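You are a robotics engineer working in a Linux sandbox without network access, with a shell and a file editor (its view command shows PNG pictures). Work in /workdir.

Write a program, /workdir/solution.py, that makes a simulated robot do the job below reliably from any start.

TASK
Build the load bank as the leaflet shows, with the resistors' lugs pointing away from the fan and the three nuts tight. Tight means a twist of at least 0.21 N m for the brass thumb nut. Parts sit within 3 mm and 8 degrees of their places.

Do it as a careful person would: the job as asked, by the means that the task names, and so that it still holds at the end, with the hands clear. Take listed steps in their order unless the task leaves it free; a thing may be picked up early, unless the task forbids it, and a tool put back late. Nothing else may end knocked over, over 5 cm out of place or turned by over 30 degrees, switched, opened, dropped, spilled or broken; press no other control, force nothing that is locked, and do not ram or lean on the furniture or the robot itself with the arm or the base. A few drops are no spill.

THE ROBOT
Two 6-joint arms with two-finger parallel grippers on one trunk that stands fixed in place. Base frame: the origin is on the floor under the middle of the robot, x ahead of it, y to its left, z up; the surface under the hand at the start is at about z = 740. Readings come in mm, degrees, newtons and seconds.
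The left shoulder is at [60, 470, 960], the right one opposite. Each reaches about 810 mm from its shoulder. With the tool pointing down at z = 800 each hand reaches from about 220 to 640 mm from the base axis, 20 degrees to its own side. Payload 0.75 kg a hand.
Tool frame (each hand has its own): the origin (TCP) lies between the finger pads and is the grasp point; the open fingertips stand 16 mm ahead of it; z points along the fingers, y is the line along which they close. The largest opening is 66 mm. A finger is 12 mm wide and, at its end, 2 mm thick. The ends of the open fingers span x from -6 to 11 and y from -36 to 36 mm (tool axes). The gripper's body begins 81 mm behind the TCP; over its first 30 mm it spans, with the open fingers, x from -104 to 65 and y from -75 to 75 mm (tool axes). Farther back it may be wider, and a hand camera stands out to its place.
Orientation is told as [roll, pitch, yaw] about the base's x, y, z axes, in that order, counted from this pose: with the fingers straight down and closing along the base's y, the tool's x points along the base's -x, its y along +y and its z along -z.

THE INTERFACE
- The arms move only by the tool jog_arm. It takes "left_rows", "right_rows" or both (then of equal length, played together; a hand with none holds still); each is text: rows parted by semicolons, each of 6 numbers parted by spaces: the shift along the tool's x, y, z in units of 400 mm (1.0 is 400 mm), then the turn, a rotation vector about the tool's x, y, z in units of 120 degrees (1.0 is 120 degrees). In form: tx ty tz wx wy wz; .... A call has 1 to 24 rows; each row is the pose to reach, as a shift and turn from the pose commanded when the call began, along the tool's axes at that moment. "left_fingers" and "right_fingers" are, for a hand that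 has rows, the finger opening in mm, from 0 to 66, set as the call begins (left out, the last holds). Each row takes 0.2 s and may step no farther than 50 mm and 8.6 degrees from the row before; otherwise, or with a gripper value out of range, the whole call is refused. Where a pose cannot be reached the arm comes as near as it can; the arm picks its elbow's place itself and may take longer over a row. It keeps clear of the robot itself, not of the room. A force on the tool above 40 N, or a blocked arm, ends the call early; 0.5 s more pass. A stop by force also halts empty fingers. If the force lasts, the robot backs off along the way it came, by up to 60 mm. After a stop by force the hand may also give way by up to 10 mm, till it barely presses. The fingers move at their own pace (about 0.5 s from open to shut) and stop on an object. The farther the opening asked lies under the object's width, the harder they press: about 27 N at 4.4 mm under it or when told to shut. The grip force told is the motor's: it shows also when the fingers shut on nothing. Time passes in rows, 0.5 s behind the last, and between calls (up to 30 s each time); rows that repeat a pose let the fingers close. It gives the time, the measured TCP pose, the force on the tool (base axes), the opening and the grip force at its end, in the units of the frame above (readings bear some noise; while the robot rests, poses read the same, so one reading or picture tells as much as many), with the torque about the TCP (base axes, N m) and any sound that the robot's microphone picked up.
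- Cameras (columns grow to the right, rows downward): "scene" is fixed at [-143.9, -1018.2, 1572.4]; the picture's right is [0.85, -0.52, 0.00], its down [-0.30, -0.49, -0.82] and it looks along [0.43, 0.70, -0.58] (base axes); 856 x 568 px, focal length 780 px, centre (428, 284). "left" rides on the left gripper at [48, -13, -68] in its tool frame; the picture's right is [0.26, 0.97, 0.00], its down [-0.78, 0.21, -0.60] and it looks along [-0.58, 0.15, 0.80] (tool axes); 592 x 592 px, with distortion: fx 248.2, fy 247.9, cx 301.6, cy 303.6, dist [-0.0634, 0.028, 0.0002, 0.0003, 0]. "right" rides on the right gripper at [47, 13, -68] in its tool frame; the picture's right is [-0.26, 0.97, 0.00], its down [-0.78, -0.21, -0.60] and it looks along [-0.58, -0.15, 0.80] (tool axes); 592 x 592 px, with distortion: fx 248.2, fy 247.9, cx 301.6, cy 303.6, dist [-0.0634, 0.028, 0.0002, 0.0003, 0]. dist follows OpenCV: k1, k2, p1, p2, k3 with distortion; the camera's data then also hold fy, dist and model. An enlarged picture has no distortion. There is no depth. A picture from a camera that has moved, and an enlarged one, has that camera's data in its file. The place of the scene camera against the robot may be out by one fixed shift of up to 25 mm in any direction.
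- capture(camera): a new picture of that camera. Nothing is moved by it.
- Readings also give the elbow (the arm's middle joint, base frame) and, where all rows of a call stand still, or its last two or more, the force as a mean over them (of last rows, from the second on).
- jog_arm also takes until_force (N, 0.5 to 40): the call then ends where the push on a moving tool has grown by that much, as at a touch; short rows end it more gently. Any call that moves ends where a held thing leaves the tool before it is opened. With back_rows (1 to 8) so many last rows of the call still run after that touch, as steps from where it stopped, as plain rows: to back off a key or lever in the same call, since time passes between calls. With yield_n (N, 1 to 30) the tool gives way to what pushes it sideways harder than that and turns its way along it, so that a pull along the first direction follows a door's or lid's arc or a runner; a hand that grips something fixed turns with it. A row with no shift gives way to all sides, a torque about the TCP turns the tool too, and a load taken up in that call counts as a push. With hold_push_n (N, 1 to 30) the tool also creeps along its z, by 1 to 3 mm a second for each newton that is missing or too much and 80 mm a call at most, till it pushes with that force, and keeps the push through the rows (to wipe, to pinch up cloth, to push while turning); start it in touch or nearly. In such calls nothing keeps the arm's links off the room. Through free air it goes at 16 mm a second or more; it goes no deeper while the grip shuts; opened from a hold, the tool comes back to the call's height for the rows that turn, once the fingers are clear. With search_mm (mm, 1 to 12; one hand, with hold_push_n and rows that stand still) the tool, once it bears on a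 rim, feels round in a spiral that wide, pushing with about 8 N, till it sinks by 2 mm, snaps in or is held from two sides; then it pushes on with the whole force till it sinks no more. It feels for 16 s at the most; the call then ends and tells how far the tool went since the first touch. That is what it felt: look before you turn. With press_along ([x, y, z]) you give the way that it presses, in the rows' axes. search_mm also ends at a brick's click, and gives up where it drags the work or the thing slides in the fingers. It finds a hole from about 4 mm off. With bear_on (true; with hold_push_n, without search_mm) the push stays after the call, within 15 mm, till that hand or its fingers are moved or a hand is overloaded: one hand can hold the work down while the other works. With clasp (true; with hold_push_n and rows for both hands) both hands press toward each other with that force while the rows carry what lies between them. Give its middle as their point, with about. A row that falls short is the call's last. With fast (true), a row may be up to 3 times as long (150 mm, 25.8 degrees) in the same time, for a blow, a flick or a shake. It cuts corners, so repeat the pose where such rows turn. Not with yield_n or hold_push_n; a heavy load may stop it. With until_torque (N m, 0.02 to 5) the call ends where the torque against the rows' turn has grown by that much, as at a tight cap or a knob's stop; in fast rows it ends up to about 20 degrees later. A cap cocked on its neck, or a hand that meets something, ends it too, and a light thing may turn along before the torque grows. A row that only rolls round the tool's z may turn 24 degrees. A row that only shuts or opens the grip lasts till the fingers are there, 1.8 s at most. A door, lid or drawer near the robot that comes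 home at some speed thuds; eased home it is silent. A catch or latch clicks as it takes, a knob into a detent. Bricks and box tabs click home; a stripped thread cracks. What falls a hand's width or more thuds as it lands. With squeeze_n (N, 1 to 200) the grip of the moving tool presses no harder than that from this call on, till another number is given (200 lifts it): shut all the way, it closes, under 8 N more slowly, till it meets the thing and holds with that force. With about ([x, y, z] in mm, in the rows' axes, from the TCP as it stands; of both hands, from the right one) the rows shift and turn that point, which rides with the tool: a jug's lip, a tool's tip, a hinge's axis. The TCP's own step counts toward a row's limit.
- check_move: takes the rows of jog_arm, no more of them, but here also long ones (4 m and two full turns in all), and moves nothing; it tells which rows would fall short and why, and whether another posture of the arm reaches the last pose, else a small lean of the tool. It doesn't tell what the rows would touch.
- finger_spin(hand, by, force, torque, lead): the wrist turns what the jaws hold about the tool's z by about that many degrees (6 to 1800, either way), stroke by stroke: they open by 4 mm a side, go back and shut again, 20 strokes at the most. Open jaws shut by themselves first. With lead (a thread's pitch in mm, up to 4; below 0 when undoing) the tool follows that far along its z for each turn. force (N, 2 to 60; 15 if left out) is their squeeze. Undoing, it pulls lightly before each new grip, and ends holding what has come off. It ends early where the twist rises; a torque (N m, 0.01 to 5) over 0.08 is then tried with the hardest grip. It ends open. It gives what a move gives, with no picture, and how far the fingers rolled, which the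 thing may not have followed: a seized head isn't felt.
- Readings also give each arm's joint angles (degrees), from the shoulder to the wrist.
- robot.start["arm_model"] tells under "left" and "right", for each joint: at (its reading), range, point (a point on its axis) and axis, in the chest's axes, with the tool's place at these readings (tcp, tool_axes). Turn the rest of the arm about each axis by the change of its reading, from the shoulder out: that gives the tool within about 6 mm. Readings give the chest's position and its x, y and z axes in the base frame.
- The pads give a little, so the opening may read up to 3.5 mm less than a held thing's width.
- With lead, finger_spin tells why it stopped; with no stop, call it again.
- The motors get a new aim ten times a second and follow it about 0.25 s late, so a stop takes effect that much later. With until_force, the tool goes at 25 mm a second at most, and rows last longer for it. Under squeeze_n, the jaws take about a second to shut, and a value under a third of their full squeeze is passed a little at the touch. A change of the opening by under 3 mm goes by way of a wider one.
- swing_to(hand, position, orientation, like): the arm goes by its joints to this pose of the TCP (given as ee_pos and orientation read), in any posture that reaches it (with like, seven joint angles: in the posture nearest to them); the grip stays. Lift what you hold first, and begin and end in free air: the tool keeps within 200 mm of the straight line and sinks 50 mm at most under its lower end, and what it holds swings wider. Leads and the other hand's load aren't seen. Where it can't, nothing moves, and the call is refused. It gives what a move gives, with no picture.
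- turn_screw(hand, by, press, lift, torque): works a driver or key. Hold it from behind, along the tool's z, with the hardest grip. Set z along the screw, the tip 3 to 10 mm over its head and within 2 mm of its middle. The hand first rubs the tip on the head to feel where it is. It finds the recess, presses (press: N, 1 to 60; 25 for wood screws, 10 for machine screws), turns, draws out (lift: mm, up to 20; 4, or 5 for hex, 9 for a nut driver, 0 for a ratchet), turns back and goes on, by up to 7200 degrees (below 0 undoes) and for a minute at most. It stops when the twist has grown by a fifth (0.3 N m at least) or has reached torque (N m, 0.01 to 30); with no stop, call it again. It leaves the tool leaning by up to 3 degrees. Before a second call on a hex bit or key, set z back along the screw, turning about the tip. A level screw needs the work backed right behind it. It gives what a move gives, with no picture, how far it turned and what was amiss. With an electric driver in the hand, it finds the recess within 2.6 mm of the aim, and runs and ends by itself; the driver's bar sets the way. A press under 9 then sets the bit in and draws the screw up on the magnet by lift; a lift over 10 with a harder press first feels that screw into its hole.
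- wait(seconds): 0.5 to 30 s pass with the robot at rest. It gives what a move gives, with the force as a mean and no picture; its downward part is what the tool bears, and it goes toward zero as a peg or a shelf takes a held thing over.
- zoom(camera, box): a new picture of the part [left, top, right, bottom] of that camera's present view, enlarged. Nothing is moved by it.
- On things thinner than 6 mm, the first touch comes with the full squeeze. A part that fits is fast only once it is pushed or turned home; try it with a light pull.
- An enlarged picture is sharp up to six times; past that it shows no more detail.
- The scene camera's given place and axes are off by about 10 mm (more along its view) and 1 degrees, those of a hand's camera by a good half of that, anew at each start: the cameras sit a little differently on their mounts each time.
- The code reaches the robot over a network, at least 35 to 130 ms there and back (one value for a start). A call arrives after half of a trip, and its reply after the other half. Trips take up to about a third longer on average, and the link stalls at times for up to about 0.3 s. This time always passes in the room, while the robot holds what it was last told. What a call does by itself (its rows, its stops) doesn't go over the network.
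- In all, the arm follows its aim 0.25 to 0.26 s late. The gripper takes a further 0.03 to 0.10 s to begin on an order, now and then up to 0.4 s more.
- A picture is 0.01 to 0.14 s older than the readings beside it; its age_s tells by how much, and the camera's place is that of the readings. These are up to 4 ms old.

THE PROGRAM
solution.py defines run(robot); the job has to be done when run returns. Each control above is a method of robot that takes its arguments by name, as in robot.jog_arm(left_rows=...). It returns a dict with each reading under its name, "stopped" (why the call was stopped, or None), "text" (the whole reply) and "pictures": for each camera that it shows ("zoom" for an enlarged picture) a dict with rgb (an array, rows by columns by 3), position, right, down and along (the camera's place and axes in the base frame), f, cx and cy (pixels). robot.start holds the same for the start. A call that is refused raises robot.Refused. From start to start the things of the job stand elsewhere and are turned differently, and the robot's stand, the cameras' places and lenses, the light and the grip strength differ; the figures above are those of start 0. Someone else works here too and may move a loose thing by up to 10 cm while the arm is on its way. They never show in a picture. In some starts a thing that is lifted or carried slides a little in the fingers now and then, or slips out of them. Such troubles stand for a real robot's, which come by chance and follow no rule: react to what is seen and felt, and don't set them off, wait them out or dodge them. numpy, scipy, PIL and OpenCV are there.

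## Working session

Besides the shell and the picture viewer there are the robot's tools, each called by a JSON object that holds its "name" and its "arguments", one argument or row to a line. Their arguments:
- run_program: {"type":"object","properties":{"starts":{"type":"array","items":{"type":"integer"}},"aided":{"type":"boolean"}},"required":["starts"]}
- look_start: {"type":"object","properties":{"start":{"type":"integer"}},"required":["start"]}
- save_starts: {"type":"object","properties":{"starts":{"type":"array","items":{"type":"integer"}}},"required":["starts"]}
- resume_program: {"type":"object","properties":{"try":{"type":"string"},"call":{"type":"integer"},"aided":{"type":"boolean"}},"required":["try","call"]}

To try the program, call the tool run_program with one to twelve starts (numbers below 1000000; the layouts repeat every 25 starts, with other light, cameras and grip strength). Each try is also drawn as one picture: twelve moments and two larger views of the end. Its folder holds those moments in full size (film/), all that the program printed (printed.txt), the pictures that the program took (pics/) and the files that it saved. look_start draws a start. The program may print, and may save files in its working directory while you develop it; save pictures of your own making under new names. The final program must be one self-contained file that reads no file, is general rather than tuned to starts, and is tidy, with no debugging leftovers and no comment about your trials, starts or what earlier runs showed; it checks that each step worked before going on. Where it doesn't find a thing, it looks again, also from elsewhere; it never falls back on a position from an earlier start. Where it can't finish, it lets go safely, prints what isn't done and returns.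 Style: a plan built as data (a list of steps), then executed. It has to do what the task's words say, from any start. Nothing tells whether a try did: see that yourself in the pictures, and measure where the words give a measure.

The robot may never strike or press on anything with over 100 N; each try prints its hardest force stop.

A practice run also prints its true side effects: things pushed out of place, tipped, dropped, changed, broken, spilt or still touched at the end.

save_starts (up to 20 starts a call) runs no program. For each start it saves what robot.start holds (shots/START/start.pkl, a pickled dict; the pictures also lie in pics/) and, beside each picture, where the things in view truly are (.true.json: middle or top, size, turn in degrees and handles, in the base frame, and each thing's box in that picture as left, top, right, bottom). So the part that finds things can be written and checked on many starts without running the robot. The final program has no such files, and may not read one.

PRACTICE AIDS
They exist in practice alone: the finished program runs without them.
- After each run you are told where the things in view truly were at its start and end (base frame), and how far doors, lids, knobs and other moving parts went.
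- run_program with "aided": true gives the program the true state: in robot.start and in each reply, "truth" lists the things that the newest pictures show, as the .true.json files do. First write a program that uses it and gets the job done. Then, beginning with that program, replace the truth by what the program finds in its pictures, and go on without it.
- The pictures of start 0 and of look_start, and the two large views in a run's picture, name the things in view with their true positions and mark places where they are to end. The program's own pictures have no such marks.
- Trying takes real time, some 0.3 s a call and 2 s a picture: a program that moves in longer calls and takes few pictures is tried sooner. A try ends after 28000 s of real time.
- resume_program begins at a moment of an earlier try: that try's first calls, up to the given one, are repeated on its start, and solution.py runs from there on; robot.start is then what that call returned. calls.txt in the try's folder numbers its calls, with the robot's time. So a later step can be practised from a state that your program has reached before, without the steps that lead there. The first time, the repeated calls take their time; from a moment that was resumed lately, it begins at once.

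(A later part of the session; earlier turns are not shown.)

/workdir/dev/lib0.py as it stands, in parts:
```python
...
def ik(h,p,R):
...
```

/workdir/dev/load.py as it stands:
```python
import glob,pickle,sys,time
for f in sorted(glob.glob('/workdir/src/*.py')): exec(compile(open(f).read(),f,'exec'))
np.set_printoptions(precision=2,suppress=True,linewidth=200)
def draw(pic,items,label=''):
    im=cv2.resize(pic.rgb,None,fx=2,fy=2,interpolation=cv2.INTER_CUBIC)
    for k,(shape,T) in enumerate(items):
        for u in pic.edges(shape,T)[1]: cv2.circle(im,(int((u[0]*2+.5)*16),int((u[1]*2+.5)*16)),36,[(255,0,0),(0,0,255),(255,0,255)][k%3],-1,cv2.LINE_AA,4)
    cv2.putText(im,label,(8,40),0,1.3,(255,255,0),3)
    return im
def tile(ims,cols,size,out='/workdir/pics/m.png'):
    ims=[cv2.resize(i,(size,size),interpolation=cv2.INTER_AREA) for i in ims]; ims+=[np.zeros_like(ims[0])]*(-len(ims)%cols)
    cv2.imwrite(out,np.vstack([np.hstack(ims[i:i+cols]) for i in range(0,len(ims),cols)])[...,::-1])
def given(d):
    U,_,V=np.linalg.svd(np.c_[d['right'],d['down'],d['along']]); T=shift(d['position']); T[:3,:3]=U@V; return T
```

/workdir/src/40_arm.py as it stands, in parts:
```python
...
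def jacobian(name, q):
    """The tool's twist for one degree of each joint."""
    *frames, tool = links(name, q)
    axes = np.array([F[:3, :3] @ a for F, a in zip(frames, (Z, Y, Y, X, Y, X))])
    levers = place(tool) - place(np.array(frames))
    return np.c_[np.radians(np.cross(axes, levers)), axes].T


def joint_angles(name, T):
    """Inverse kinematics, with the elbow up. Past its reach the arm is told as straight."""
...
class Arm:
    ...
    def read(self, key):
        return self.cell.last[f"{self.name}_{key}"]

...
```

{"name": "run_program", "arguments": {
  "starts": [0,1,2,4,6,7,8,9,10,11,12,3],
  "aided": true
}}

```text
start 0: the program ran to its end; ended at 231 s after 162 calls; force stops 0; side effects: none; picture: runs/008_start0/film.png
truly, at the start (base frame, mm): ceramic bush middle [409.0, 192.0, 756.0], turned 115.0 degrees; ceramic bush middle [395.0, -370.0, 758.0], turned 180.0 degrees; green resistor middle [641.0, -122.0, 793.0], turned -34.0 degrees; ceramic bush middle [387.0, 127.0, 756.0], turned 71.0 degrees; ceramic bush middle [395.0, -430.0, 758.0], turned 180.0 degrees; brown resistor middle [440.0, -326.0, 793.0], turned 95.0 degrees; ceramic bush middle [305.0, -14.0, 748.0], turned -118.0 degrees; ceramic bush middle [395.0, -490.0, 758.0], turned 180.0 degrees; black resistor middle [509.0, 53.0, 793.0], turned 82.0 degrees; red tie bar middle [595.0, 60.0, 763.0], turned -90.0 degrees; cooling fan middle [540.0, -499.0, 778.0], turned 136.0 degrees; brass thumb nut middle [323.0, -145.0, 755.0], turned -117.0 degrees; brass thumb nut middle [312.0, -209.0, 751.0], turned -108.0 degrees; brass thumb nut middle [649.0, -323.0, 755.0], turned -18.0 degrees; load bank kit board middle [495.0, -190.0, 750.0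], turned -90.0 degrees; load bank base middle [520.0, -190.0, 818.0], turned -90.0 degrees
truly, at the end (base frame, mm): ceramic bush middle [409.0, 192.0, 756.0], turned 115.0 degrees; ceramic bush middle [395.0, -370.0, 758.0], turned 180.0 degrees; green resistor middle [641.0, -122.0, 793.0], turned -34.0 degrees; ceramic bush middle [387.0, 127.0, 756.0], turned 71.0 degrees; ceramic bush middle [395.0, -430.0, 758.0], turned 180.0 degrees; brown resistor middle [440.0, -326.0, 793.0], turned 95.0 degrees; ceramic bush middle [305.0, -14.0, 748.0], turned -118.0 degrees; ceramic bush middle [395.0, -490.0, 758.0], turned 180.0 degrees; black resistor middle [509.0, 53.0, 793.0], turned 82.0 degrees; red tie bar middle [595.0, 60.0, 763.0], turned -90.0 degrees; cooling fan middle [540.0, -499.0, 778.0], turned 136.0 degrees; brass thumb nut middle [323.0, -145.0, 755.0], turned -117.0 degrees; brass thumb nut middle [312.0, -209.0, 751.0], turned -108.0 degrees; brass thumb nut middle [649.0, -323.0, 755.0], turned -18.0 degrees; load bank kit board middle [495.0, -190.0, 750.0], turned -90.0 degrees; load bank base middle [520.0, -190.0, 818.0], turned -90.0 degrees
left 0.9898308360855714 [ 50.71 -10.05 -75.95]
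right 0.9770180417143779 [ 46.4   10.86 -77.69]

start 1: the program ran to its end; ended at 229 s after 162 calls; force stops 0; side effects: none; picture: runs/008_start1/film.png
truly, at the start (base frame, mm): ceramic bush middle [302.0, -48.0, 748.0], turned -77.0 degrees; ceramic bush middle [395.0, -270.0, 758.0], turned 180.0 degrees; green resistor middle [467.0, 264.0, 793.0], turned -54.0 degrees; ceramic bush middle [402.0, 65.0, 756.0], turned 110.0 degrees; ceramic bush middle [395.0, -330.0, 758.0], turned 180.0 degrees; brown resistor middle [563.0, -403.0, 793.0], turned 140.0 degrees; ceramic bush middle [387.0, 298.0, 756.0], turned 150.0 degrees; ceramic bush middle [395.0, -390.0, 758.0], turned 180.0 degrees; black resistor middle [495.0, 71.0, 793.0], turned -50.0 degrees; red tie bar middle [595.0, 160.0, 763.0], turned -90.0 degrees; cooling fan middle [619.0, -67.0, 778.0], turned -93.0 degrees; brass thumb nut middle [377.0, -173.0, 755.0], turned -168.0 degrees; brass thumb nut middle [300.0, -266.0, 747.0], turned -29.0 degrees; brass thumb nut middle [472.0, -261.0, 755.0], turned -101.0 degrees; load bank kit board middle [495.0, -90.0, 750.0], turned -90.0 degrees; load bank base middle [520.0, -90.0, 818.0], turned -90.0 degrees
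truly, at the end (base frame, mm): ceramic bush middle [302.0, -48.0, 748.0], turned -77.0 degrees; ceramic bush middle [395.0, -270.0, 758.0], turned 180.0 degrees; green resistor middle [467.0, 264.0, 793.0], turned -54.0 degrees; ceramic bush middle [402.0, 65.0, 756.0], turned 110.0 degrees; ceramic bush middle [395.0, -330.0, 758.0], turned 180.0 degrees; brown resistor middle [563.0, -403.0, 793.0], turned 140.0 degrees; ceramic bush middle [387.0, 298.0, 756.0], turned 150.0 degrees; ceramic bush middle [395.0, -390.0, 758.0], turned 180.0 degrees; black resistor middle [495.0, 71.0, 793.0], turned -50.0 degrees; red tie bar middle [595.0, 160.0, 763.0], turned -90.0 degrees; cooling fan middle [619.0, -67.0, 778.0], turned -93.0 degrees; brass thumb nut middle [377.0, -173.0, 755.0], turned -168.0 degrees; brass thumb nut middle [300.0, -266.0, 747.0], turned -29.0 degrees; brass thumb nut middle [472.0, -261.0, 755.0], turned -101.0 degrees
left 0.9966666666666667 [ 55.07 -12.13 -75.68]
right 0.9926470588235294 [ 49.18  17.78 -61.15]

start 2: the program ran to its end; ended at 223 s after 162 calls; force stops 0; side effects: none; picture: runs/008_start2/film.png
truly, at the start (base frame, mm): ceramic bush middle [304.0, -83.0, 748.0], turned -160.0 degrees; ceramic bush middle [395.0, -170.0, 758.0], turned 180.0 degrees; green resistor middle [655.0, 73.0, 793.0], turned -18.0 degrees; ceramic bush middle [327.0, 330.0, 756.0], turned -129.0 degrees; ceramic bush middle [395.0, -230.0, 758.0], turned 180.0 degrees; brown resistor middle [444.0, -268.0, 793.0], turned 8.0 degrees; ceramic bush middle [656.0, 292.0, 756.0], turned 36.0 degrees; ceramic bush middle [395.0, -290.0, 758.0], turned 180.0 degrees; black resistor middle [336.0, 263.0, 793.0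], turned 83.0 degrees; red tie bar middle [595.0, 260.0, 763.0], turned -90.0 degrees; cooling fan middle [549.0, -254.0, 778.0], turned -90.0 degrees; brass thumb nut middle [402.0, 26.0, 755.0], turned -174.0 degrees; brass thumb nut middle [502.0, -139.0, 755.0], turned -12.0 degrees; brass thumb nut middle [313.0, 31.0, 752.0], turned 78.0 degrees; load bank kit board middle [495.0, 10.0, 750.0], turned -90.0 degrees; load bank base middle [520.0, 10.0, 818.0], turned -90.0 degrees
truly, at the end (base frame, mm): ceramic bush middle [304.0, -83.0, 748.0], turned -160.0 degrees; ceramic bush middle [395.0, -170.0, 758.0], turned 180.0 degrees; green resistor middle [655.0, 73.0, 793.0], turned -18.0 degrees; ceramic bush middle [327.0, 330.0, 756.0], turned -129.0 degrees; ceramic bush middle [395.0, -230.0, 758.0], turned 180.0 degrees; brown resistor middle [444.0, -268.0, 793.0], turned 8.0 degrees; ceramic bush middle [656.0, 292.0, 756.0], turned 36.0 degrees; ceramic bush middle [395.0, -290.0, 758.0], turned 180.0 degrees; black resistor middle [336.0, 263.0, 793.0], turned 83.0 degrees; red tie bar middle [595.0, 260.0, 763.0], turned -90.0 degrees; cooling fan middle [549.0, -254.0, 778.0], turned -90.0 degrees; brass thumb nut middle [502.0, -139.0, 755.0], turned -12.0 degrees; brass thumb nut middle [313.0, 31.0, 752.0], turned 78.0 degrees
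left 0.9966666666666667 [ 52.32 -12.76 -71.68]
right 0.9803431961760425 [ 47.89  11.93 -70.12]

start 4: the program ran to its end; ended at 225 s after 162 calls; force stops 0; side effects: none; picture: runs/008_start4/film.png
truly, at the start (base frame, mm): ceramic bush middle [541.0, 121.0, 756.0], turned -152.0 degrees; ceramic bush middle [395.0, -370.0, 758.0], turned 180.0 degrees; green resistor middle [526.0, 42.0, 793.0], turned 167.0 degrees; ceramic bush middle [353.0, -75.0, 756.0], turned -168.0 degrees; ceramic bush middle [395.0, -430.0, 758.0], turned 180.0 degrees; brown resistor middle [322.0, -411.0, 793.0], turned -148.0 degrees; ceramic bush middle [439.0, 10.0, 756.0], turned -3.0 degrees; ceramic bush middle [395.0, -490.0, 758.0], turned 180.0 degrees; black resistor middle [350.0, 164.0, 793.0], turned 13.0 degrees; red tie bar middle [595.0, 60.0, 763.0], turned -90.0 degrees; cooling fan middle [641.0, -454.0, 778.0], turned 112.0 degrees; brass thumb nut middle [310.0, -249.0, 751.0], turned 52.0 degrees; brass thumb nut middle [351.0, -172.0, 755.0], turned 152.0 degrees; brass thumb nut middle [525.0, -487.0, 755.0], turned 64.0 degrees; load bank kit board middle [495.0, -190.0, 750.0], turned -90.0 degrees; load bank base middle [520.0, -190.0, 818.0], turned -90.0 degrees
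truly, at the end (base frame, mm): ceramic bush middle [541.0, 121.0, 756.0], turned -152.0 degrees; ceramic bush middle [395.0, -370.0, 758.0], turned 180.0 degrees; green resistor middle [526.0, 42.0, 793.0], turned 167.0 degrees; ceramic bush middle [353.0, -75.0, 756.0], turned -168.0 degrees; ceramic bush middle [395.0, -430.0, 758.0], turned 180.0 degrees; brown resistor middle [322.0, -411.0, 793.0], turned -148.0 degrees; ceramic bush middle [439.0, 10.0, 756.0], turned -3.0 degrees; ceramic bush middle [395.0, -490.0, 758.0], turned 180.0 degrees; black resistor middle [350.0, 164.0, 793.0], turned 13.0 degrees; red tie bar middle [595.0, 60.0, 763.0], turned -90.0 degrees; cooling fan middle [641.0, -454.0, 778.0], turned 112.0 degrees; brass thumb nut middle [310.0, -249.0, 751.0], turned 52.0 degrees; brass thumb nut middle [351.0, -172.0, 755.0], turned 152.0 degrees; brass thumb nut middle [525.0, -487.0, 755.0], turned 64.0 degrees; load bank kit board middle [495.0, -190.0, 750.0], turned -90.0 degrees; load bank base middle [520.0, -190.0, 818.0], turned -90.0 degrees
left 0.9828793145361401 [ 48.25  -9.3  -62.35]
right 0.9994267263668495 [ 47.12  14.11 -69.44]

start 6: the program ran to its end; ended at 241 s after 162 calls; force stops 0; side effects: none; picture: runs/008_start6/film.png
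truly, at the start (base frame, mm): ceramic bush middle [643.0, 100.0, 756.0], turned -2.0 degrees; ceramic bush middle [395.0, -320.0, 758.0], turned 180.0 degrees; green resistor middle [630.0, -119.0, 793.0], turned 108.0 degrees; ceramic bush middle [301.0, 166.0, 748.0], turned 158.0 degrees; ceramic bush middle [395.0, -380.0, 758.0], turned 180.0 degrees; brown resistor middle [480.0, -506.0, 793.0], turned -172.0 degrees; ceramic bush middle [392.0, -31.0, 756.0], turned -128.0 degrees; ceramic bush middle [395.0, -440.0, 758.0], turned 180.0 degrees; black resistor middle [428.0, 91.0, 793.0], turned 82.0 degrees; red tie bar middle [595.0, 110.0, 763.0], turned -90.0 degrees; cooling fan middle [587.0, -470.0, 778.0], turned 177.0 degrees; brass thumb nut middle [657.0, -188.0, 755.0], turned 128.0 degrees; brass thumb nut middle [299.0, -287.0, 754.0], turned 84.0 degrees; brass thumb nut middle [390.0, -118.0, 755.0], turned -70.0 degrees; load bank kit board middle [495.0, -140.0, 750.0], turned -90.0 degrees; load bank base middle [520.0, -140.0, 818.0], turned -90.0 degrees
truly, at the end (base frame, mm): ceramic bush middle [643.0, 100.0, 756.0], turned -2.0 degrees; ceramic bush middle [395.0, -320.0, 758.0], turned 180.0 degrees; green resistor middle [630.0, -119.0, 793.0], turned 108.0 degrees; ceramic bush middle [301.0, 166.0, 748.0], turned 158.0 degrees; ceramic bush middle [395.0, -380.0, 758.0], turned 180.0 degrees; brown resistor middle [480.0, -506.0, 793.0], turned -172.0 degrees; ceramic bush middle [392.0, -31.0, 756.0], turned -128.0 degrees; ceramic bush middle [395.0, -440.0, 758.0], turned 180.0 degrees; black resistor middle [428.0, 91.0, 793.0], turned 82.0 degrees; red tie bar middle [595.0, 110.0, 763.0], turned -90.0 degrees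; cooling fan middle [587.0, -470.0, 778.0], turned 177.0 degrees; brass thumb nut middle [657.0, -188.0, 755.0], turned 128.0 degrees; brass thumb nut middle [299.0, -287.0, 754.0], turned 84.0 degrees; brass thumb nut middle [390.0, -118.0, 755.0], turned -70.0 degrees; load bank kit board middle [495.0, -140.0, 750.0], turned -90.0 degrees
left 0.9965635738831615 [ 42.   -10.28 -64.02]
right 0.9943325452305176 [ 43.36  16.8  -67.82]

start 7: the program ran to its end; ended at 224 s after 162 calls; force stops 0; side effects: none; picture: runs/008_start7/film.png
truly, at the start (base frame, mm): ceramic bush middle [332.0, -97.0, 756.0], turned 36.0 degrees; ceramic bush middle [395.0, -270.0, 758.0], turned 180.0 degrees; green resistor middle [643.0, -25.0, 793.0], turned -28.0 degrees; ceramic bush middle [309.0, 185.0, 753.0], turned 132.0 degrees; ceramic bush middle [395.0, -330.0, 758.0], turned 180.0 degrees; brown resistor middle [405.0, -15.0, 793.0], turned 142.0 degrees; ceramic bush middle [527.0, 94.0, 756.0], turned 58.0 degrees; ceramic bush middle [395.0, -390.0, 758.0], turned 180.0 degrees; black resistor middle [448.0, 49.0, 793.0], turned -86.0 degrees; red tie bar middle [595.0, 160.0, 763.0], turned -90.0 degrees; cooling fan middle [478.0, -400.0, 778.0], turned 134.0 degrees; brass thumb nut middle [609.0, -246.0, 755.0], turned 93.0 degrees; brass thumb nut middle [399.0, -123.0, 755.0], turned 29.0 degrees; brass thumb nut middle [322.0, -380.0, 755.0], turned -79.0 degrees; load bank kit board middle [495.0, -90.0, 750.0], turned -90.0 degrees; load bank base middle [520.0, -90.0, 818.0], turned -90.0 degrees
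truly, at the end (base frame, mm): ceramic bush middle [332.0, -97.0, 756.0], turned 36.0 degrees; ceramic bush middle [395.0, -270.0, 758.0], turned 180.0 degrees; green resistor middle [643.0, -25.0, 793.0], turned -28.0 degrees; ceramic bush middle [309.0, 185.0, 753.0], turned 132.0 degrees; ceramic bush middle [395.0, -330.0, 758.0], turned 180.0 degrees; brown resistor middle [405.0, -15.0, 793.0], turned 142.0 degrees; ceramic bush middle [527.0, 94.0, 756.0], turned 58.0 degrees; ceramic bush middle [395.0, -390.0, 758.0], turned 180.0 degrees; black resistor middle [448.0, 49.0, 793.0], turned -86.0 degrees; red tie bar middle [595.0, 160.0, 763.0], turned -90.0 degrees; cooling fan middle [478.0, -400.0, 778.0], turned 134.0 degrees; brass thumb nut middle [609.0, -246.0, 755.0], turned 93.0 degrees; brass thumb nut middle [399.0, -123.0, 755.0], turned 29.0 degrees; brass thumb nut middle [322.0, -380.0, 755.0], turned -79.0 degrees
left 0.9933333333333333 [ 57.03 -15.19 -77.2 ]
right 0.9852604060662715 [ 47.5   14.98 -67.12]

start 8: the program ran to its end; ended at 228 s after 162 calls; force stops 0; side effects: none; picture: runs/008_start8/film.png
truly, at the start (base frame, mm): ceramic bush middle [516.0, 169.0, 756.0], turned -32.0 degrees; ceramic bush middle [395.0, -370.0, 758.0], turned 180.0 degrees; green resistor middle [400.0, 141.0, 793.0], turned -98.0 degrees; ceramic bush middle [659.0, -140.0, 756.0], turned 27.0 degrees; ceramic bush middle [395.0, -430.0, 758.0], turned 180.0 degrees; brown resistor middle [566.0, -452.0, 793.0], turned -61.0 degrees; ceramic bush middle [458.0, 120.0, 756.0], turned 46.0 degrees; ceramic bush middle [395.0, -490.0, 758.0], turned 180.0 degrees; black resistor middle [333.0, 45.0, 793.0],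 turned -65.0 degrees; red tie bar middle [595.0, 60.0, 763.0], turned -90.0 degrees; cooling fan middle [378.0, -295.0, 778.0], turned -152.0 degrees; brass thumb nut middle [422.0, -58.0, 755.0], turned 78.0 degrees; brass thumb nut middle [411.0, 15.0, 755.0], turned 78.0 degrees; brass thumb nut middle [668.0, -69.0, 755.0], turned -100.0 degrees; load bank kit board middle [495.0, -190.0, 750.0], turned -90.0 degrees; load bank base middle [520.0, -190.0, 818.0], turned -90.0 degrees
truly, at the end (base frame, mm): ceramic bush middle [516.0, 169.0, 756.0], turned -32.0 degrees; ceramic bush middle [395.0, -370.0, 758.0], turned 180.0 degrees; green resistor middle [400.0, 141.0, 793.0], turned -98.0 degrees; ceramic bush middle [659.0, -140.0, 756.0], turned 27.0 degrees; ceramic bush middle [395.0, -430.0, 758.0], turned 180.0 degrees; brown resistor middle [566.0, -452.0, 793.0], turned -61.0 degrees; ceramic bush middle [458.0, 120.0, 756.0], turned 46.0 degrees; ceramic bush middle [395.0, -490.0, 758.0], turned 180.0 degrees; black resistor middle [333.0, 45.0, 793.0], turned -65.0 degrees; red tie bar middle [595.0, 60.0, 763.0], turned -90.0 degrees; cooling fan middle [378.0, -295.0, 778.0], turned -152.0 degrees; brass thumb nut middle [422.0, -58.0, 755.0], turned 78.0 degrees; brass thumb nut middle [411.0, 15.0, 755.0], turned 78.0 degrees; brass thumb nut middle [668.0, -69.0, 755.0], turned -100.0 degrees; load bank kit board middle [495.0, -190.0, 750.0], turned -90.0 degrees; load bank base middle [520.0, -190.0, 818.0], turned -90.0 degrees
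left 0.9930191753970251 [ 46.68 -19.04 -65.72]
right 0.9647935487581105 [ 44.35  18.29 -62.24]

start 9: the program ran to its end; ended at 227 s after 162 calls; force stops 0; side effects: none; picture: runs/008_start9/film.png
truly, at the start (base frame, mm): ceramic bush middle [390.0, -23.0, 756.0], turned 63.0 degrees; ceramic bush middle [395.0, -320.0, 758.0], turned 180.0 degrees; green resistor middle [665.0, 109.0, 793.0], turned 2.0 degrees; ceramic bush middle [305.0, -226.0, 752.0], turned 22.0 degrees; ceramic bush middle [395.0, -380.0, 758.0], turned 180.0 degrees; brown resistor middle [389.0, -521.0, 793.0], turned 151.0 degrees; ceramic bush middle [452.0, 232.0, 756.0], turned 96.0 degrees; ceramic bush middle [395.0, -440.0, 758.0], turned 180.0 degrees; black resistor middle [389.0, 120.0, 793.0], turned 28.0 degrees; red tie bar middle [595.0, 110.0, 763.0], turned -90.0 degrees; cooling fan middle [635.0, -232.0, 778.0], turned 107.0 degrees; brass thumb nut middle [339.0, 212.0, 755.0], turned -76.0 degrees; brass thumb nut middle [314.0, -11.0, 752.0], turned 99.0 degrees; brass thumb nut middle [499.0, -466.0, 755.0], turned -34.0 degrees; load bank kit board middle [495.0, -140.0, 750.0], turned -90.0 degrees; load bank base middle [520.0, -140.0, 818.0], turned -90.0 degrees
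truly, at the end (base frame, mm): ceramic bush middle [390.0, -23.0, 756.0], turned 63.0 degrees; ceramic bush middle [395.0, -320.0, 758.0], turned 180.0 degrees; green resistor middle [665.0, 109.0, 793.0], turned 2.0 degrees; ceramic bush middle [305.0, -226.0, 752.0], turned 22.0 degrees; ceramic bush middle [395.0, -380.0, 758.0], turned 180.0 degrees; brown resistor middle [389.0, -521.0, 793.0], turned 151.0 degrees; ceramic bush middle [452.0, 232.0, 756.0], turned 96.0 degrees; ceramic bush middle [395.0, -440.0, 758.0], turned 180.0 degrees; black resistor middle [389.0, 120.0, 793.0], turned 28.0 degrees; red tie bar middle [595.0, 110.0, 763.0], turned -90.0 degrees; cooling fan middle [635.0, -232.0, 778.0], turned 107.0 degrees; brass thumb nut middle [339.0, 212.0, 755.0], turned -76.0 degrees; brass thumb nut middle [314.0, -11.0, 752.0], turned 99.0 degrees; brass thumb nut middle [499.0, -466.0, 755.0], turned -34.0 degrees; load bank kit board middle [495.0, -140.0, 750.0], turned -90.0 degrees
left 0.9965034965034965 [ 59.34 -18.27 -68.85]
right 0.9940340703000893 [ 48.16  14.84 -65.75]

start 10: the program ran to its end; ended at 236 s after 162 calls; force stops 0; side effects: none; picture: runs/008_start10/film.png
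truly, at the start (base frame, mm): ceramic bush middle [306.0, -41.0, 753.0], turned 61.0 degrees; ceramic bush middle [395.0, -170.0, 758.0], turned 180.0 degrees; green resistor middle [361.0, 48.0, 793.0], turned -38.0 degrees; ceramic bush middle [666.0, 284.0, 756.0], turned -12.0 degrees; ceramic bush middle [395.0, -230.0, 758.0], turned 180.0 degrees; brown resistor middle [330.0, -342.0, 793.0], turned -100.0 degrees; ceramic bush middle [308.0, 358.0, 753.0], turned -153.0 degrees; ceramic bush middle [395.0, -290.0, 758.0], turned 180.0 degrees; black resistor middle [502.0, 374.0, 793.0], turned 56.0 degrees; red tie bar middle [595.0, 260.0, 763.0], turned -90.0 degrees; cooling fan middle [547.0, -318.0, 778.0], turned 66.0 degrees; brass thumb nut middle [651.0, -85.0, 755.0], turned -131.0 degrees; brass thumb nut middle [347.0, -106.0, 755.0], turned -178.0 degrees; brass thumb nut middle [344.0, 112.0, 755.0], turned 12.0 degrees; load bank kit board middle [495.0, 10.0, 750.0], turned -90.0 degrees; load bank base middle [520.0, 10.0, 818.0], turned -90.0 degrees
truly, at the end (base frame, mm): ceramic bush middle [306.0, -41.0, 753.0], turned 61.0 degrees; ceramic bush middle [395.0, -170.0, 758.0], turned 180.0 degrees; green resistor middle [361.0, 48.0, 793.0], turned -38.0 degrees; ceramic bush middle [666.0, 284.0, 756.0], turned -12.0 degrees; ceramic bush middle [395.0, -230.0, 758.0], turned 180.0 degrees; brown resistor middle [330.0, -342.0, 793.0], turned -100.0 degrees; ceramic bush middle [308.0, 358.0, 753.0], turned -153.0 degrees; ceramic bush middle [395.0, -290.0, 758.0], turned 180.0 degrees; black resistor middle [502.0, 374.0, 793.0], turned 56.0 degrees; red tie bar middle [595.0, 260.0, 763.0], turned -90.0 degrees; cooling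 fan middle [547.0, -318.0, 778.0], turned 66.0 degrees; brass thumb nut middle [651.0, -85.0, 755.0], turned -131.0 degrees; brass thumb nut middle [347.0, -106.0, 755.0], turned -178.0 degrees; brass thumb nut middle [344.0, 112.0, 755.0], turned 12.0 degrees
left 0.9896371943838645 [ 45.63 -17.16 -71.97]
right 1.0 [ 53.59  15.65 -69.87]

start 11: the program ran to its end; ended at 224 s after 162 calls; force stops 0; side effects: none; picture: runs/008_start11/film.png
truly, at the start (base frame, mm): ceramic bush middle [320.0, 148.0, 756.0], turned 100.0 degrees; ceramic bush middle [345.0, -270.0, 758.0], turned 180.0 degrees; green resistor middle [349.0, -174.0, 793.0], turned -30.0 degrees; ceramic bush middle [263.0, -94.0, 754.0], turned 69.0 degrees; ceramic bush middle [345.0, -330.0, 758.0], turned 180.0 degrees; brown resistor middle [588.0, -164.0, 793.0], turned -44.0 degrees; ceramic bush middle [429.0, 247.0, 756.0], turned 115.0 degrees; ceramic bush middle [345.0, -390.0, 758.0], turned 180.0 degrees; black resistor middle [267.0, 357.0, 753.0], turned -176.0 degrees; red tie bar middle [545.0, 160.0, 763.0], turned -90.0 degrees; cooling fan middle [347.0, -96.0, 778.0], turned 139.0 degrees; brass thumb nut middle [293.0, 50.0, 755.0], turned -8.0 degrees; brass thumb nut middle [263.0, 108.0, 752.0], turned 69.0 degrees; brass thumb nut middle [275.0, 2.0, 755.0], turned 166.0 degrees; load bank kit board middle [445.0, -90.0, 750.0], turned -90.0 degrees; load bank base middle [470.0, -90.0, 818.0], turned -90.0 degrees
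truly, at the end (base frame, mm): ceramic bush middle [320.0, 148.0, 756.0], turned 100.0 degrees; ceramic bush middle [345.0, -270.0, 758.0], turned 180.0 degrees; green resistor middle [349.0, -174.0, 793.0], turned -30.0 degrees; ceramic bush middle [263.0, -94.0, 754.0], turned 69.0 degrees; ceramic bush middle [345.0, -330.0, 758.0], turned 180.0 degrees; brown resistor middle [588.0, -164.0, 793.0], turned -44.0 degrees; ceramic bush middle [429.0, 247.0, 756.0], turned 115.0 degrees; ceramic bush middle [345.0, -390.0, 758.0], turned 180.0 degrees; black resistor middle [267.0, 357.0, 753.0], turned -176.0 degrees; red tie bar middle [545.0, 160.0, 763.0], turned -90.0 degrees; cooling fan middle [347.0, -96.0, 778.0], turned 139.0 degrees; brass thumb nut middle [293.0, 50.0, 755.0], turned -8.0 degrees; brass thumb nut middle [263.0, 108.0, 752.0], turned 69.0 degrees; brass thumb nut middle [275.0, 2.0, 755.0], turned 166.0 degrees; load bank kit board middle [445.0, -90.0, 750.0], turned -90.0 degrees
left 0.9918355167320331 [ 40.4  -13.01 -65.9 ]
right 0.9989752811873519 [ 47.49  15.99 -68.26]

start 12: the program ran to its end; ended at 224 s after 162 calls; force stops 0; side effects: none; picture: runs/008_start12/film.png
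truly, at the start (base frame, mm): ceramic bush middle [383.0, 179.0, 756.0], turned 179.0 degrees; ceramic bush middle [345.0, -270.0, 758.0], turned -180.0 degrees; green resistor middle [439.0, 61.0, 793.0], turned 98.0 degrees; ceramic bush middle [326.0, 262.0, 756.0], turned 111.0 degrees; ceramic bush middle [345.0, -330.0, 758.0], turned -180.0 degrees; brown resistor middle [298.0, -22.0, 793.0], turned 20.0 degrees; ceramic bush middle [278.0, -88.0, 756.0], turned -121.0 degrees; ceramic bush middle [345.0, -390.0, 758.0], turned -180.0 degrees; black resistor middle [296.0, 148.0, 793.0], turned -173.0 degrees; red tie bar middle [545.0, 160.0, 763.0], turned -90.0 degrees; cooling fan middle [606.0, -160.0, 778.0], turned -102.0 degrees; brass thumb nut middle [387.0, 267.0, 755.0], turned -143.0 degrees; brass thumb nut middle [391.0, 127.0, 755.0], turned -74.0 degrees; brass thumb nut middle [274.0, 82.0, 755.0], turned 142.0 degrees; load bank kit board middle [445.0, -90.0, 750.0], turned -90.0 degrees; load bank base middle [470.0, -90.0, 818.0], turned -90.0 degrees
truly, at the end (base frame, mm): ceramic bush middle [383.0, 179.0, 756.0], turned 179.0 degrees; ceramic bush middle [345.0, -270.0, 758.0], turned -180.0 degrees; green resistor middle [439.0, 61.0, 793.0], turned 98.0 degrees; ceramic bush middle [326.0, 262.0, 756.0], turned 111.0 degrees; ceramic bush middle [345.0, -330.0, 758.0], turned -180.0 degrees; brown resistor middle [298.0, -22.0, 793.0], turned 20.0 degrees; ceramic bush middle [278.0, -88.0, 756.0], turned -121.0 degrees; ceramic bush middle [345.0, -390.0, 758.0], turned -180.0 degrees; black resistor middle [296.0, 148.0, 793.0], turned -173.0 degrees; red tie bar middle [545.0, 160.0, 763.0], turned -90.0 degrees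; cooling fan middle [606.0, -160.0, 778.0], turned -102.0 degrees; brass thumb nut middle [387.0, 267.0, 755.0], turned -143.0 degrees; brass thumb nut middle [391.0, 127.0, 755.0], turned -74.0 degrees; brass thumb nut middle [274.0, 82.0, 755.0], turned 142.0 degrees
left 0.9935049909244884 [ 42.39 -17.79 -66.41]
right 1.0 [ 54.46   9.37 -75.85]

start 3: the program ran to its end; ended at 222 s after 162 calls; force stops 0; side effects: none; picture: runs/008_start3/film.png
truly, at the start (base frame, mm): ceramic bush middle [596.0, -52.0, 756.0], turned -128.0 degrees; ceramic bush middle [345.0, -220.0, 758.0], turned 180.0 degrees; green resistor middle [403.0, 127.0, 793.0], turned -33.0 degrees; ceramic bush middle [423.0, 322.0, 756.0], turned 122.0 degrees; ceramic bush middle [345.0, -280.0, 758.0], turned 180.0 degrees; brown resistor middle [313.0, -431.0, 793.0], turned 6.0 degrees; ceramic bush middle [497.0, 150.0, 756.0], turned 179.0 degrees; ceramic bush middle [345.0, -340.0, 758.0], turned 180.0 degrees; black resistor middle [605.0, 77.0, 793.0], turned 145.0 degrees; red tie bar middle [545.0, 210.0, 763.0], turned -90.0 degrees; cooling fan middle [599.0, -217.0, 778.0], turned -63.0 degrees; brass thumb nut middle [293.0, 46.0, 755.0], turned -26.0 degrees; brass thumb nut middle [608.0, 143.0, 755.0], turned -62.0 degrees; brass thumb nut middle [287.0, -306.0, 755.0], turned -177.0 degrees; load bank kit board middle [445.0, -40.0, 750.0], turned -90.0 degrees; load bank base middle [470.0, -40.0, 818.0], turned -90.0 degrees
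truly, at the end (base frame, mm): ceramic bush middle [596.0, -52.0, 756.0], turned -128.0 degrees; ceramic bush middle [345.0, -220.0, 758.0], turned 180.0 degrees; green resistor middle [403.0, 127.0, 793.0], turned -33.0 degrees; ceramic bush middle [423.0, 322.0, 756.0], turned 122.0 degrees; ceramic bush middle [345.0, -280.0, 758.0], turned 180.0 degrees; brown resistor middle [313.0, -431.0, 793.0], turned 6.0 degrees; ceramic bush middle [497.0, 150.0, 756.0], turned 179.0 degrees; ceramic bush middle [345.0, -340.0, 758.0], turned 180.0 degrees; black resistor middle [605.0, 77.0, 793.0], turned 145.0 degrees; red tie bar middle [545.0, 210.0, 763.0], turned -90.0 degrees; cooling fan middle [599.0, -217.0, 778.0], turned -63.0 degrees; brass thumb nut middle [293.0, 46.0, 755.0], turned -26.0 degrees; brass thumb nut middle [608.0, 143.0, 755.0], turned -62.0 degrees; brass thumb nut middle [287.0, -306.0, 755.0], turned -177.0 degrees
left 0.9933333333333333 [ 53.58 -15.55 -75.17]
right 0.9950388701275142 [ 47.73  12.96 -69.43]
```

```bash
cd /workdir && cat > dev/a11.py <<'E'
exec(open('/workdir/dev/load.py').read())
D=[]
for f in sorted(glob.glob('/workdir/runs/008*/log.pkl')):
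    L=pickle.load(open(f,'rb')); prev={}
    for e in L:
        if e['kind']!='follow': continue
        h=e['h']; q=joint_angles(h,e['reading']); qc=joint_angles(h,e['command'])
        if h in prev and e['tag']=='servo':
            J=jacobian(h,q)
            D.append(dict(f=f[-14:-8],h=h,q=q,lag=qc-q,way=e['way'],move=q-prev[h],want=e['goal']-prev[h],err=q-e['goal'],J=J,perr=(J@(q-e['goal']))))
        prev[h]=q
A={k:np.array([d[k] for d in D]) for k in D[0]}
print(len(D)); print('pos err rms',np.sqrt((A['perr']**2).mean(0)))
for j in range(6):
    for s in(1,-1):
        for lo,hi in((.1,.3),(.3,.8),(.8,100)):
            m=(A['move'][:,j]*s>lo)&(A['move'][:,j]*s<hi)&(A['way'][:,j]*s>.9)
            if m.sum()<8: continue
            g=A['J'][m][:,2,j]; y=A['lag'][m,j]; M=np.c_[np.ones(m.sum()),g]; c=np.linalg.lstsq(M,y,rcond=None)[0]
            print(j,s,lo,m.sum(),'mean %.2f sd %.2f'%(y.mean(),y.std()),'fit',c,'res %.2f'%(y-M@c).std())
pickle.dump(A,open('/tmp/A.pkl','wb'))
E
python3 dev/a11.py
```

```text
1560
pos err rms [1.26 1.13 2.92 0.32 0.39 0.18]
0 1 0.1 235 mean 0.17 sd 0.11 fit [0.17 0.  ] res 0.11
0 1 0.3 257 mean 0.14 sd 0.14 fit [0.14 0.  ] res 0.14
0 1 0.8 120 mean 0.16 sd 0.15 fit [0.16 0.  ] res 0.15
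0 -1 0.1 240 mean -0.16 sd 0.11 fit [-0.16  0.  ] res 0.11
0 -1 0.3 244 mean -0.13 sd 0.14 fit [-0.13  0.  ] res 0.14
0 -1 0.8 124 mean -0.16 sd 0.16 fit [-0.16  0.  ] res 0.16
1 1 0.1 136 mean -0.02 sd 0.18 fit [0.42 0.06] res 0.14
1 1 0.3 399 mean -0.06 sd 0.20 fit [0.51 0.08] res 0.14
1 1 0.8 295 mean -0.10 sd 0.24 fit [0.53 0.08] res 0.18
1 -1 0.1 47 mean -2.70 sd 0.30 fit [-1.22  0.15] res 0.24
1 -1 0.3 168 mean -2.46 sd 0.33 fit [-0.69  0.2 ] res 0.16
1 -1 0.8 405 mean -1.84 sd 0.48 fit [-0.13  0.25] res 0.19
2 1 0.1 18 mean 0.35 sd 0.09 fit [-0.03 -0.06] res 0.09
2 1 0.3 286 mean 0.19 sd 0.17 fit [ 0.18 -0.  ] res 0.17
2 1 0.8 477 mean 0.08 sd 0.25 fit [0.09 0.  ] res 0.25
2 -1 0.1 77 mean -0.91 sd 0.22 fit [0.02 0.16] res 0.20
2 -1 0.3 181 mean -0.90 sd 0.20 fit [-0.65  0.04] res 0.20
2 -1 0.8 427 mean -0.87 sd 0.34 fit [-0.89 -0.  ] res 0.34
3 1 0.1 55 mean 0.40 sd 0.14 fit [  0.39 -11.41] res 0.09
3 1 0.3 324 mean 0.16 sd 0.16 fit [  0.31 -14.9 ] res 0.10
3 1 0.8 114 mean -0.07 sd 0.23 fit [  0.12 -13.37] res 0.18
3 -1 0.1 55 mean -0.42 sd 0.20 fit [ -0.48 -14.08] res 0.13
3 -1 0.3 365 mean -0.18 sd 0.17 fit [ -0.37 -14.93] res 0.10
3 -1 0.8 113 mean 0.06 sd 0.27 fit [ -0.33 -17.84] res 0.21
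4 1 0.1 40 mean 0.40 sd 0.14 fit [ 0.33 -0.07] res 0.13
4 1 0.3 113 mean 0.19 sd 0.21 fit [0.27 0.07] res 0.20
4 1 0.8 356 mean 0.18 sd 0.28 fit [0.33 0.14] res 0.27
4 -1 0.1 99 mean -0.40 sd 0.14 fit [-0.34  0.04] res 0.14
4 -1 0.3 200 mean -0.29 sd 0.22 fit [-0.2   0.07] res 0.22
4 -1 0.8 474 mean -0.36 sd 0.24 fit [-0.28  0.06] res 0.24
5 1 0.1 72 mean 0.39 sd 0.20 fit [ 0.39 -0.  ] res 0.20
5 1 0.3 237 mean 0.20 sd 0.24 fit [ 0.2 -0. ] res 0.24
5 1 0.8 212 mean 0.07 sd 0.32 fit [0.07 0.  ] res 0.32
5 -1 0.1 75 mean -0.36 sd 0.22 fit [-0.36  0.  ] res 0.22
5 -1 0.3 219 mean -0.18 sd 0.24 fit [-0.18  0.  ] res 0.24
5 -1 0.8 235 mean -0.08 sd 0.30 fit [-0.08 -0.  ] res 0.30
```

```bash
cd /workdir && cat > dev/a12.py <<'E'
exec(open('/workdir/dev/load.py').read())
A=pickle.load(open('/tmp/A.pkl','rb'))
for f in sorted(set(A['f'])):
    out=[]
    for h in('left','right'):
      for j in(0,2,3,4):
        m=(A['f']==f)&(A['h']==h)&(np.abs(A['want'][:,j])>.15)&(np.abs(A['want'][:,j])<1.5)
        y=(A['lag'][m,j]-(-.35 if j==2 else 0))*np.sign(A['want'][m,j]); out.append('%5.2f/%.2f'%(y.mean(),y.std()))
    print(f,*out)
m=(A['f']==A['f'][0])&(A['h']=='right')
for w,mv,l,p in list(zip(A['want'][m],A['move'][m],A['lag'][m],A['perr'][m]))[:26]: print(w[:5],mv[:5],l[:5],p[:3].round(1))
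E
python3 dev/a12.py; python3 - <<'E'
import sys,pickle; sys.path.insert(0,'/workdir/dev')
from lib0 import *
L=pickle.load(open('/workdir/runs/005_start4/log.pkl','rb'))
for tag,j in(('j0',0),('j1',1),('j2',2),('j4',4)):
    es=[e for e in L if e['tag'].startswith(tag)]
    q0=ik('right',*L[0]['cmd'])
    print(tag,' '.join('%s%.2f>%.2f'%('w' if 'w' in e['tag'] else '',(ik('right',*e['cmd'])-q0)[j],(ik('right',*e['pose'])-q0)[j]) for e in es))
E
```

```text
start0  0.23/0.14  0.45/0.16  0.20/0.22  0.30/0.24  0.21/0.13  0.49/0.23  0.20/0.24  0.30/0.24
start1  0.23/0.13  0.45/0.18  0.24/0.18  0.28/0.18  0.25/0.13  0.58/0.16  0.14/0.24  0.32/0.21
start2  0.15/0.11  0.47/0.16  0.21/0.22  0.28/0.22  0.15/0.14  0.60/0.17  0.17/0.21  0.34/0.27
start3  0.15/0.18  0.59/0.15  0.13/0.40  0.32/0.22  0.15/0.15  0.56/0.17  0.15/0.33  0.35/0.22
start4  0.21/0.15  0.53/0.19  0.15/0.28  0.24/0.19  0.20/0.13  0.55/0.18  0.22/0.20  0.40/0.23
start6  0.15/0.10  0.46/0.36  0.17/0.22  0.27/0.35  0.16/0.10  0.51/0.24  0.24/0.21  0.35/0.32
start7  0.12/0.12  0.53/0.19  0.23/0.19  0.34/0.22  0.18/0.09  0.55/0.22  0.17/0.24  0.19/0.22
start8  0.21/0.14  0.52/0.16  0.13/0.21  0.32/0.23  0.21/0.16  0.52/0.17  0.18/0.25  0.29/0.23
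start9  0.16/0.08  0.58/0.21  0.14/0.25  0.28/0.27  0.18/0.10  0.62/0.21  0.17/0.24  0.37/0.23
tart10  0.19/0.12  0.54/0.21  0.24/0.20  0.34/0.19  0.15/0.12  0.50/0.22  0.15/0.20  0.29/0.17
tart11  0.15/0.11  0.54/0.18  0.13/0.24  0.25/0.22  0.14/0.13  0.53/0.22  0.21/0.27  0.29/0.25
tart12  0.21/0.09  0.59/0.19  0.22/0.21  0.28/0.31  0.16/0.07  0.42/0.18  0.17/0.25  0.25/0.16
[  3.81 -20.72  33.26   0.36 -55.27] [  3.78 -21.17  33.45   0.93 -55.2 ] [ 0.23 -2.06  0.2  -0.17 -0.47] [-1.5  1.1  1.8]
[ 0.03  3.12  4.95 -0.57 -7.9 ] [ 0.16  2.84  5.26 -0.91 -7.75] [ 0.08  0.18  0.09 -0.06 -0.54] [-2.1  0.2 -0.2]
[-0.12  0.77  0.38  0.34 -1.33] [ 0.02  0.74  0.67 -0.03 -1.4 ] [-0.34 -0.06  0.12  0.77 -0.33] [-1.3  0.3 -1.4]
[-0.14  0.57 -0.9   0.37  0.16] [-0.03  0.68 -1.24  0.33  0.54] [-0.31 -0.22 -0.47  0.44 -0.23] [0.6 0.7 0.7]
[ 0.43 -0.12  0.34 -0.46 -0.37] [ 0.26 -0.52  0.71 -0.46 -0.48] [ 0.38 -2.07  0.03 -0.4  -0.3 ] [-1.7 -1.3  0.7]
[ 0.18 -0.13  0.25 -0.    0.02] [ 0.12 -0.64  0.51 -0.1  -0.04] [ 0.25 -1.99  0.13 -0.3  -0.29] [-1.3 -0.6  2.1]
[-0.49  0.51 -0.27  0.6   0.05] [-0.43  0.42 -0.24  0.78 -0.19] [-0.26 -0.01 -0.83  0.21  0.06] [0.5 0.8 0.9]
[-0.06 -1.46 -2.43 -0.19  4.18] [-0.09 -2.18 -2.04 -0.39  3.99] [-0.18 -1.78 -1.19 -0.01  0.58] [-1.7 -0.6  2.9]
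[ 44.91   8.83 -18.86   0.21  22.15] [ 44.96   8.68 -18.8    0.57  22.5 ] [ 0.15  0.05 -0.86  0.04  0.05] [-2.1 -0.1  0.4]
[-0.05  2.06  5.39 -0.36 -7.71] [ 0.07  2.24  5.54 -0.84 -7.73] [-0.14 -0.28  0.25  0.08 -0.37] [-0.1 -0.8 -2.2]
[-0.11  0.19  0.58  0.48 -1.07] [-0.05  0.55  0.39  0.67 -0.86] [-0.27 -0.46  0.59  0.21 -0.61] [-0.5  0.9 -1.8]
[-0.39  0.02 -0.31 -0.06 -0.09] [-0.37  0.27 -0.96  0.06 -0.02] [-0.22 -0.35 -0.15  0.09 -0.47] [1.9 2.4 2. ]
[ 0.31  0.12  0.16 -0.25  0.05] [ 0.37  0.01  0.45 -0.62 -0.11] [ 0.14  0.02  0.11 -0.03 -0.08] [-0.3 -1.1 -0.7]
[ 0.26 -0.26  0.21  0.23  0.03] [ 0.36 -0.34  0.37  0.26  0.05] [ 0.1  -2.42  0.23  0.36 -0.15] [-1.2 -0.1 -0.4]
[-0.43 -0.29  0.33  0.12 -0.14] [-0.54 -0.47  0.4   0.51 -0.05] [-0.08 -2.32  0.32  0.01 -0.49] [-0.6 -0.4  0.8]
[ 0.12 -0.96 -2.6  -0.39  3.58] [-0.01 -1.2  -2.71 -0.32  3.93] [ 0.32 -2.26 -0.69 -0.47  0.05] [-0.  -1.1  2.1]
[-3.43 -0.59 -3.56 -0.07  9.3 ] [-3.57 -0.91 -3.69 -0.33  9.55] [-0.06 -2.18 -0.66 -0.14  0.14] [ 0.8 -1.8  3. ]
[ 0.14  2.26  5.54  0.26 -7.6 ] [ 0.24  2.16  6.05  0.35 -7.88] [ 0.1   0.   -0.11  0.31 -0.12] [-1.9 -0.4 -1.9]
[-0.1   0.48  0.22 -0.09 -0.82] [-0.14  0.27  0.84 -0.01 -1.11] [-0.15  0.1  -0.22  0.03 -0.11] [-1.6 -1.5 -1.8]
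[-0.25  0.6  -1.15  0.01  0.42] [-0.34  0.41 -0.96  0.11  0.76] [-0.12  0.09 -0.99  0.06  0.06] [-1.4 -1.6  0.1]
[ 0.43  0.54 -0.65 -0.19 -0.22] [ 0.31  0.14 -0.13 -0.59 -0.65] [ 0.32  0.3  -1.32 -0.    0.08] [ 0.4 -2.3  0.4]
[0.42 0.   0.01 0.31 0.29] [ 0.27  0.05 -0.12  0.48  0.21] [ 0.35 -0.15 -0.54  0.23  0.48] [1.1 0.2 0.5]
[-0.2  -0.4   0.59 -0.07 -0.03] [-0.29 -0.71  0.95  0.12  0.26] [-0.11 -2.19  0.04 -0.01  0.  ] [-2.1 -1.9 -0. ]
[ 0.09 -0.84 -2.86 -0.19  3.36] [ 0.12 -1.18 -2.98 -0.5   3.51] [ 0.17 -2.16 -0.68 -0.09  0.26] [ 0.4 -0.6  3.1]
[-39.98 -12.77  17.81   0.31  -9.32] [-40.06 -13.42  18.07   0.64  -9.44] [-0.12 -1.86  0.14  0.07 -0.28] [-1.1  0.4  2.6]
[ 0.08  3.98  4.51 -0.33 -7.99] [ 0.18  3.88  4.88 -0.74 -8.16] [ 0.09  0.01  0.02  0.01 -0.23] [-1.6 -0.3 -1.3]
j0 0.25>0.08 0.50>0.37 0.75>0.59 1.00>0.86 1.25>1.06 1.50>1.33 3.00>2.89 w3.00>2.99 w3.00>3.02 w3.00>3.03 2.75>2.97 2.50>2.79 2.25>2.52 2.00>2.12 1.75>1.90 1.50>1.73 1.25>1.46 1.00>1.09 0.75>0.86 0.50>0.88 -2.50>-2.33 w-2.50>-2.37 w-2.50>-2.38 w-2.50>-2.43 0.00>-0.18
j1 0.20>0.79 0.40>0.79 0.60>0.79 0.80>1.19 1.00>1.30 1.20>1.37 2.40>2.43 w2.40>2.42 w2.40>2.51 w2.40>2.60 2.20>2.69 2.00>2.66 1.80>2.65 1.60>2.65 1.40>2.64 1.20>2.67 1.00>2.62 0.80>2.68 0.60>2.63 0.40>2.60 -2.00>0.79 w-2.00>0.46 w-2.00>0.39 w-2.00>0.24 0.00>0.24
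j2 0.25>0.67 0.50>0.78 0.75>0.79 1.00>0.88 1.25>0.86 1.50>1.35 3.00>2.70 w3.00>2.69 w3.00>2.64 w3.00>2.86 2.75>2.79 2.50>2.82 2.25>2.79 2.00>2.50 1.75>2.23 1.50>1.97 1.25>1.49 1.00>1.39 0.75>1.41 0.50>0.90 -2.50>-1.47 w-2.50>-1.68 w-2.50>-1.72 w-2.50>-2.00 0.00>-0.66
j4 0.40>0.22 0.80>0.70 1.20>1.12 1.60>1.20 2.00>1.68 2.40>2.16 4.80>4.38 w4.80>4.32 w4.80>4.47 w4.80>4.57 4.40>4.49 4.00>4.37 3.60>3.77 3.20>3.74 2.80>3.12 2.40>2.45 2.00>2.28 1.60>1.83 1.20>1.71 0.80>1.13 -4.00>-3.41 w-4.00>-3.83 w-4.00>-3.82 w-4.00>-3.91 0.00>-0.53
```

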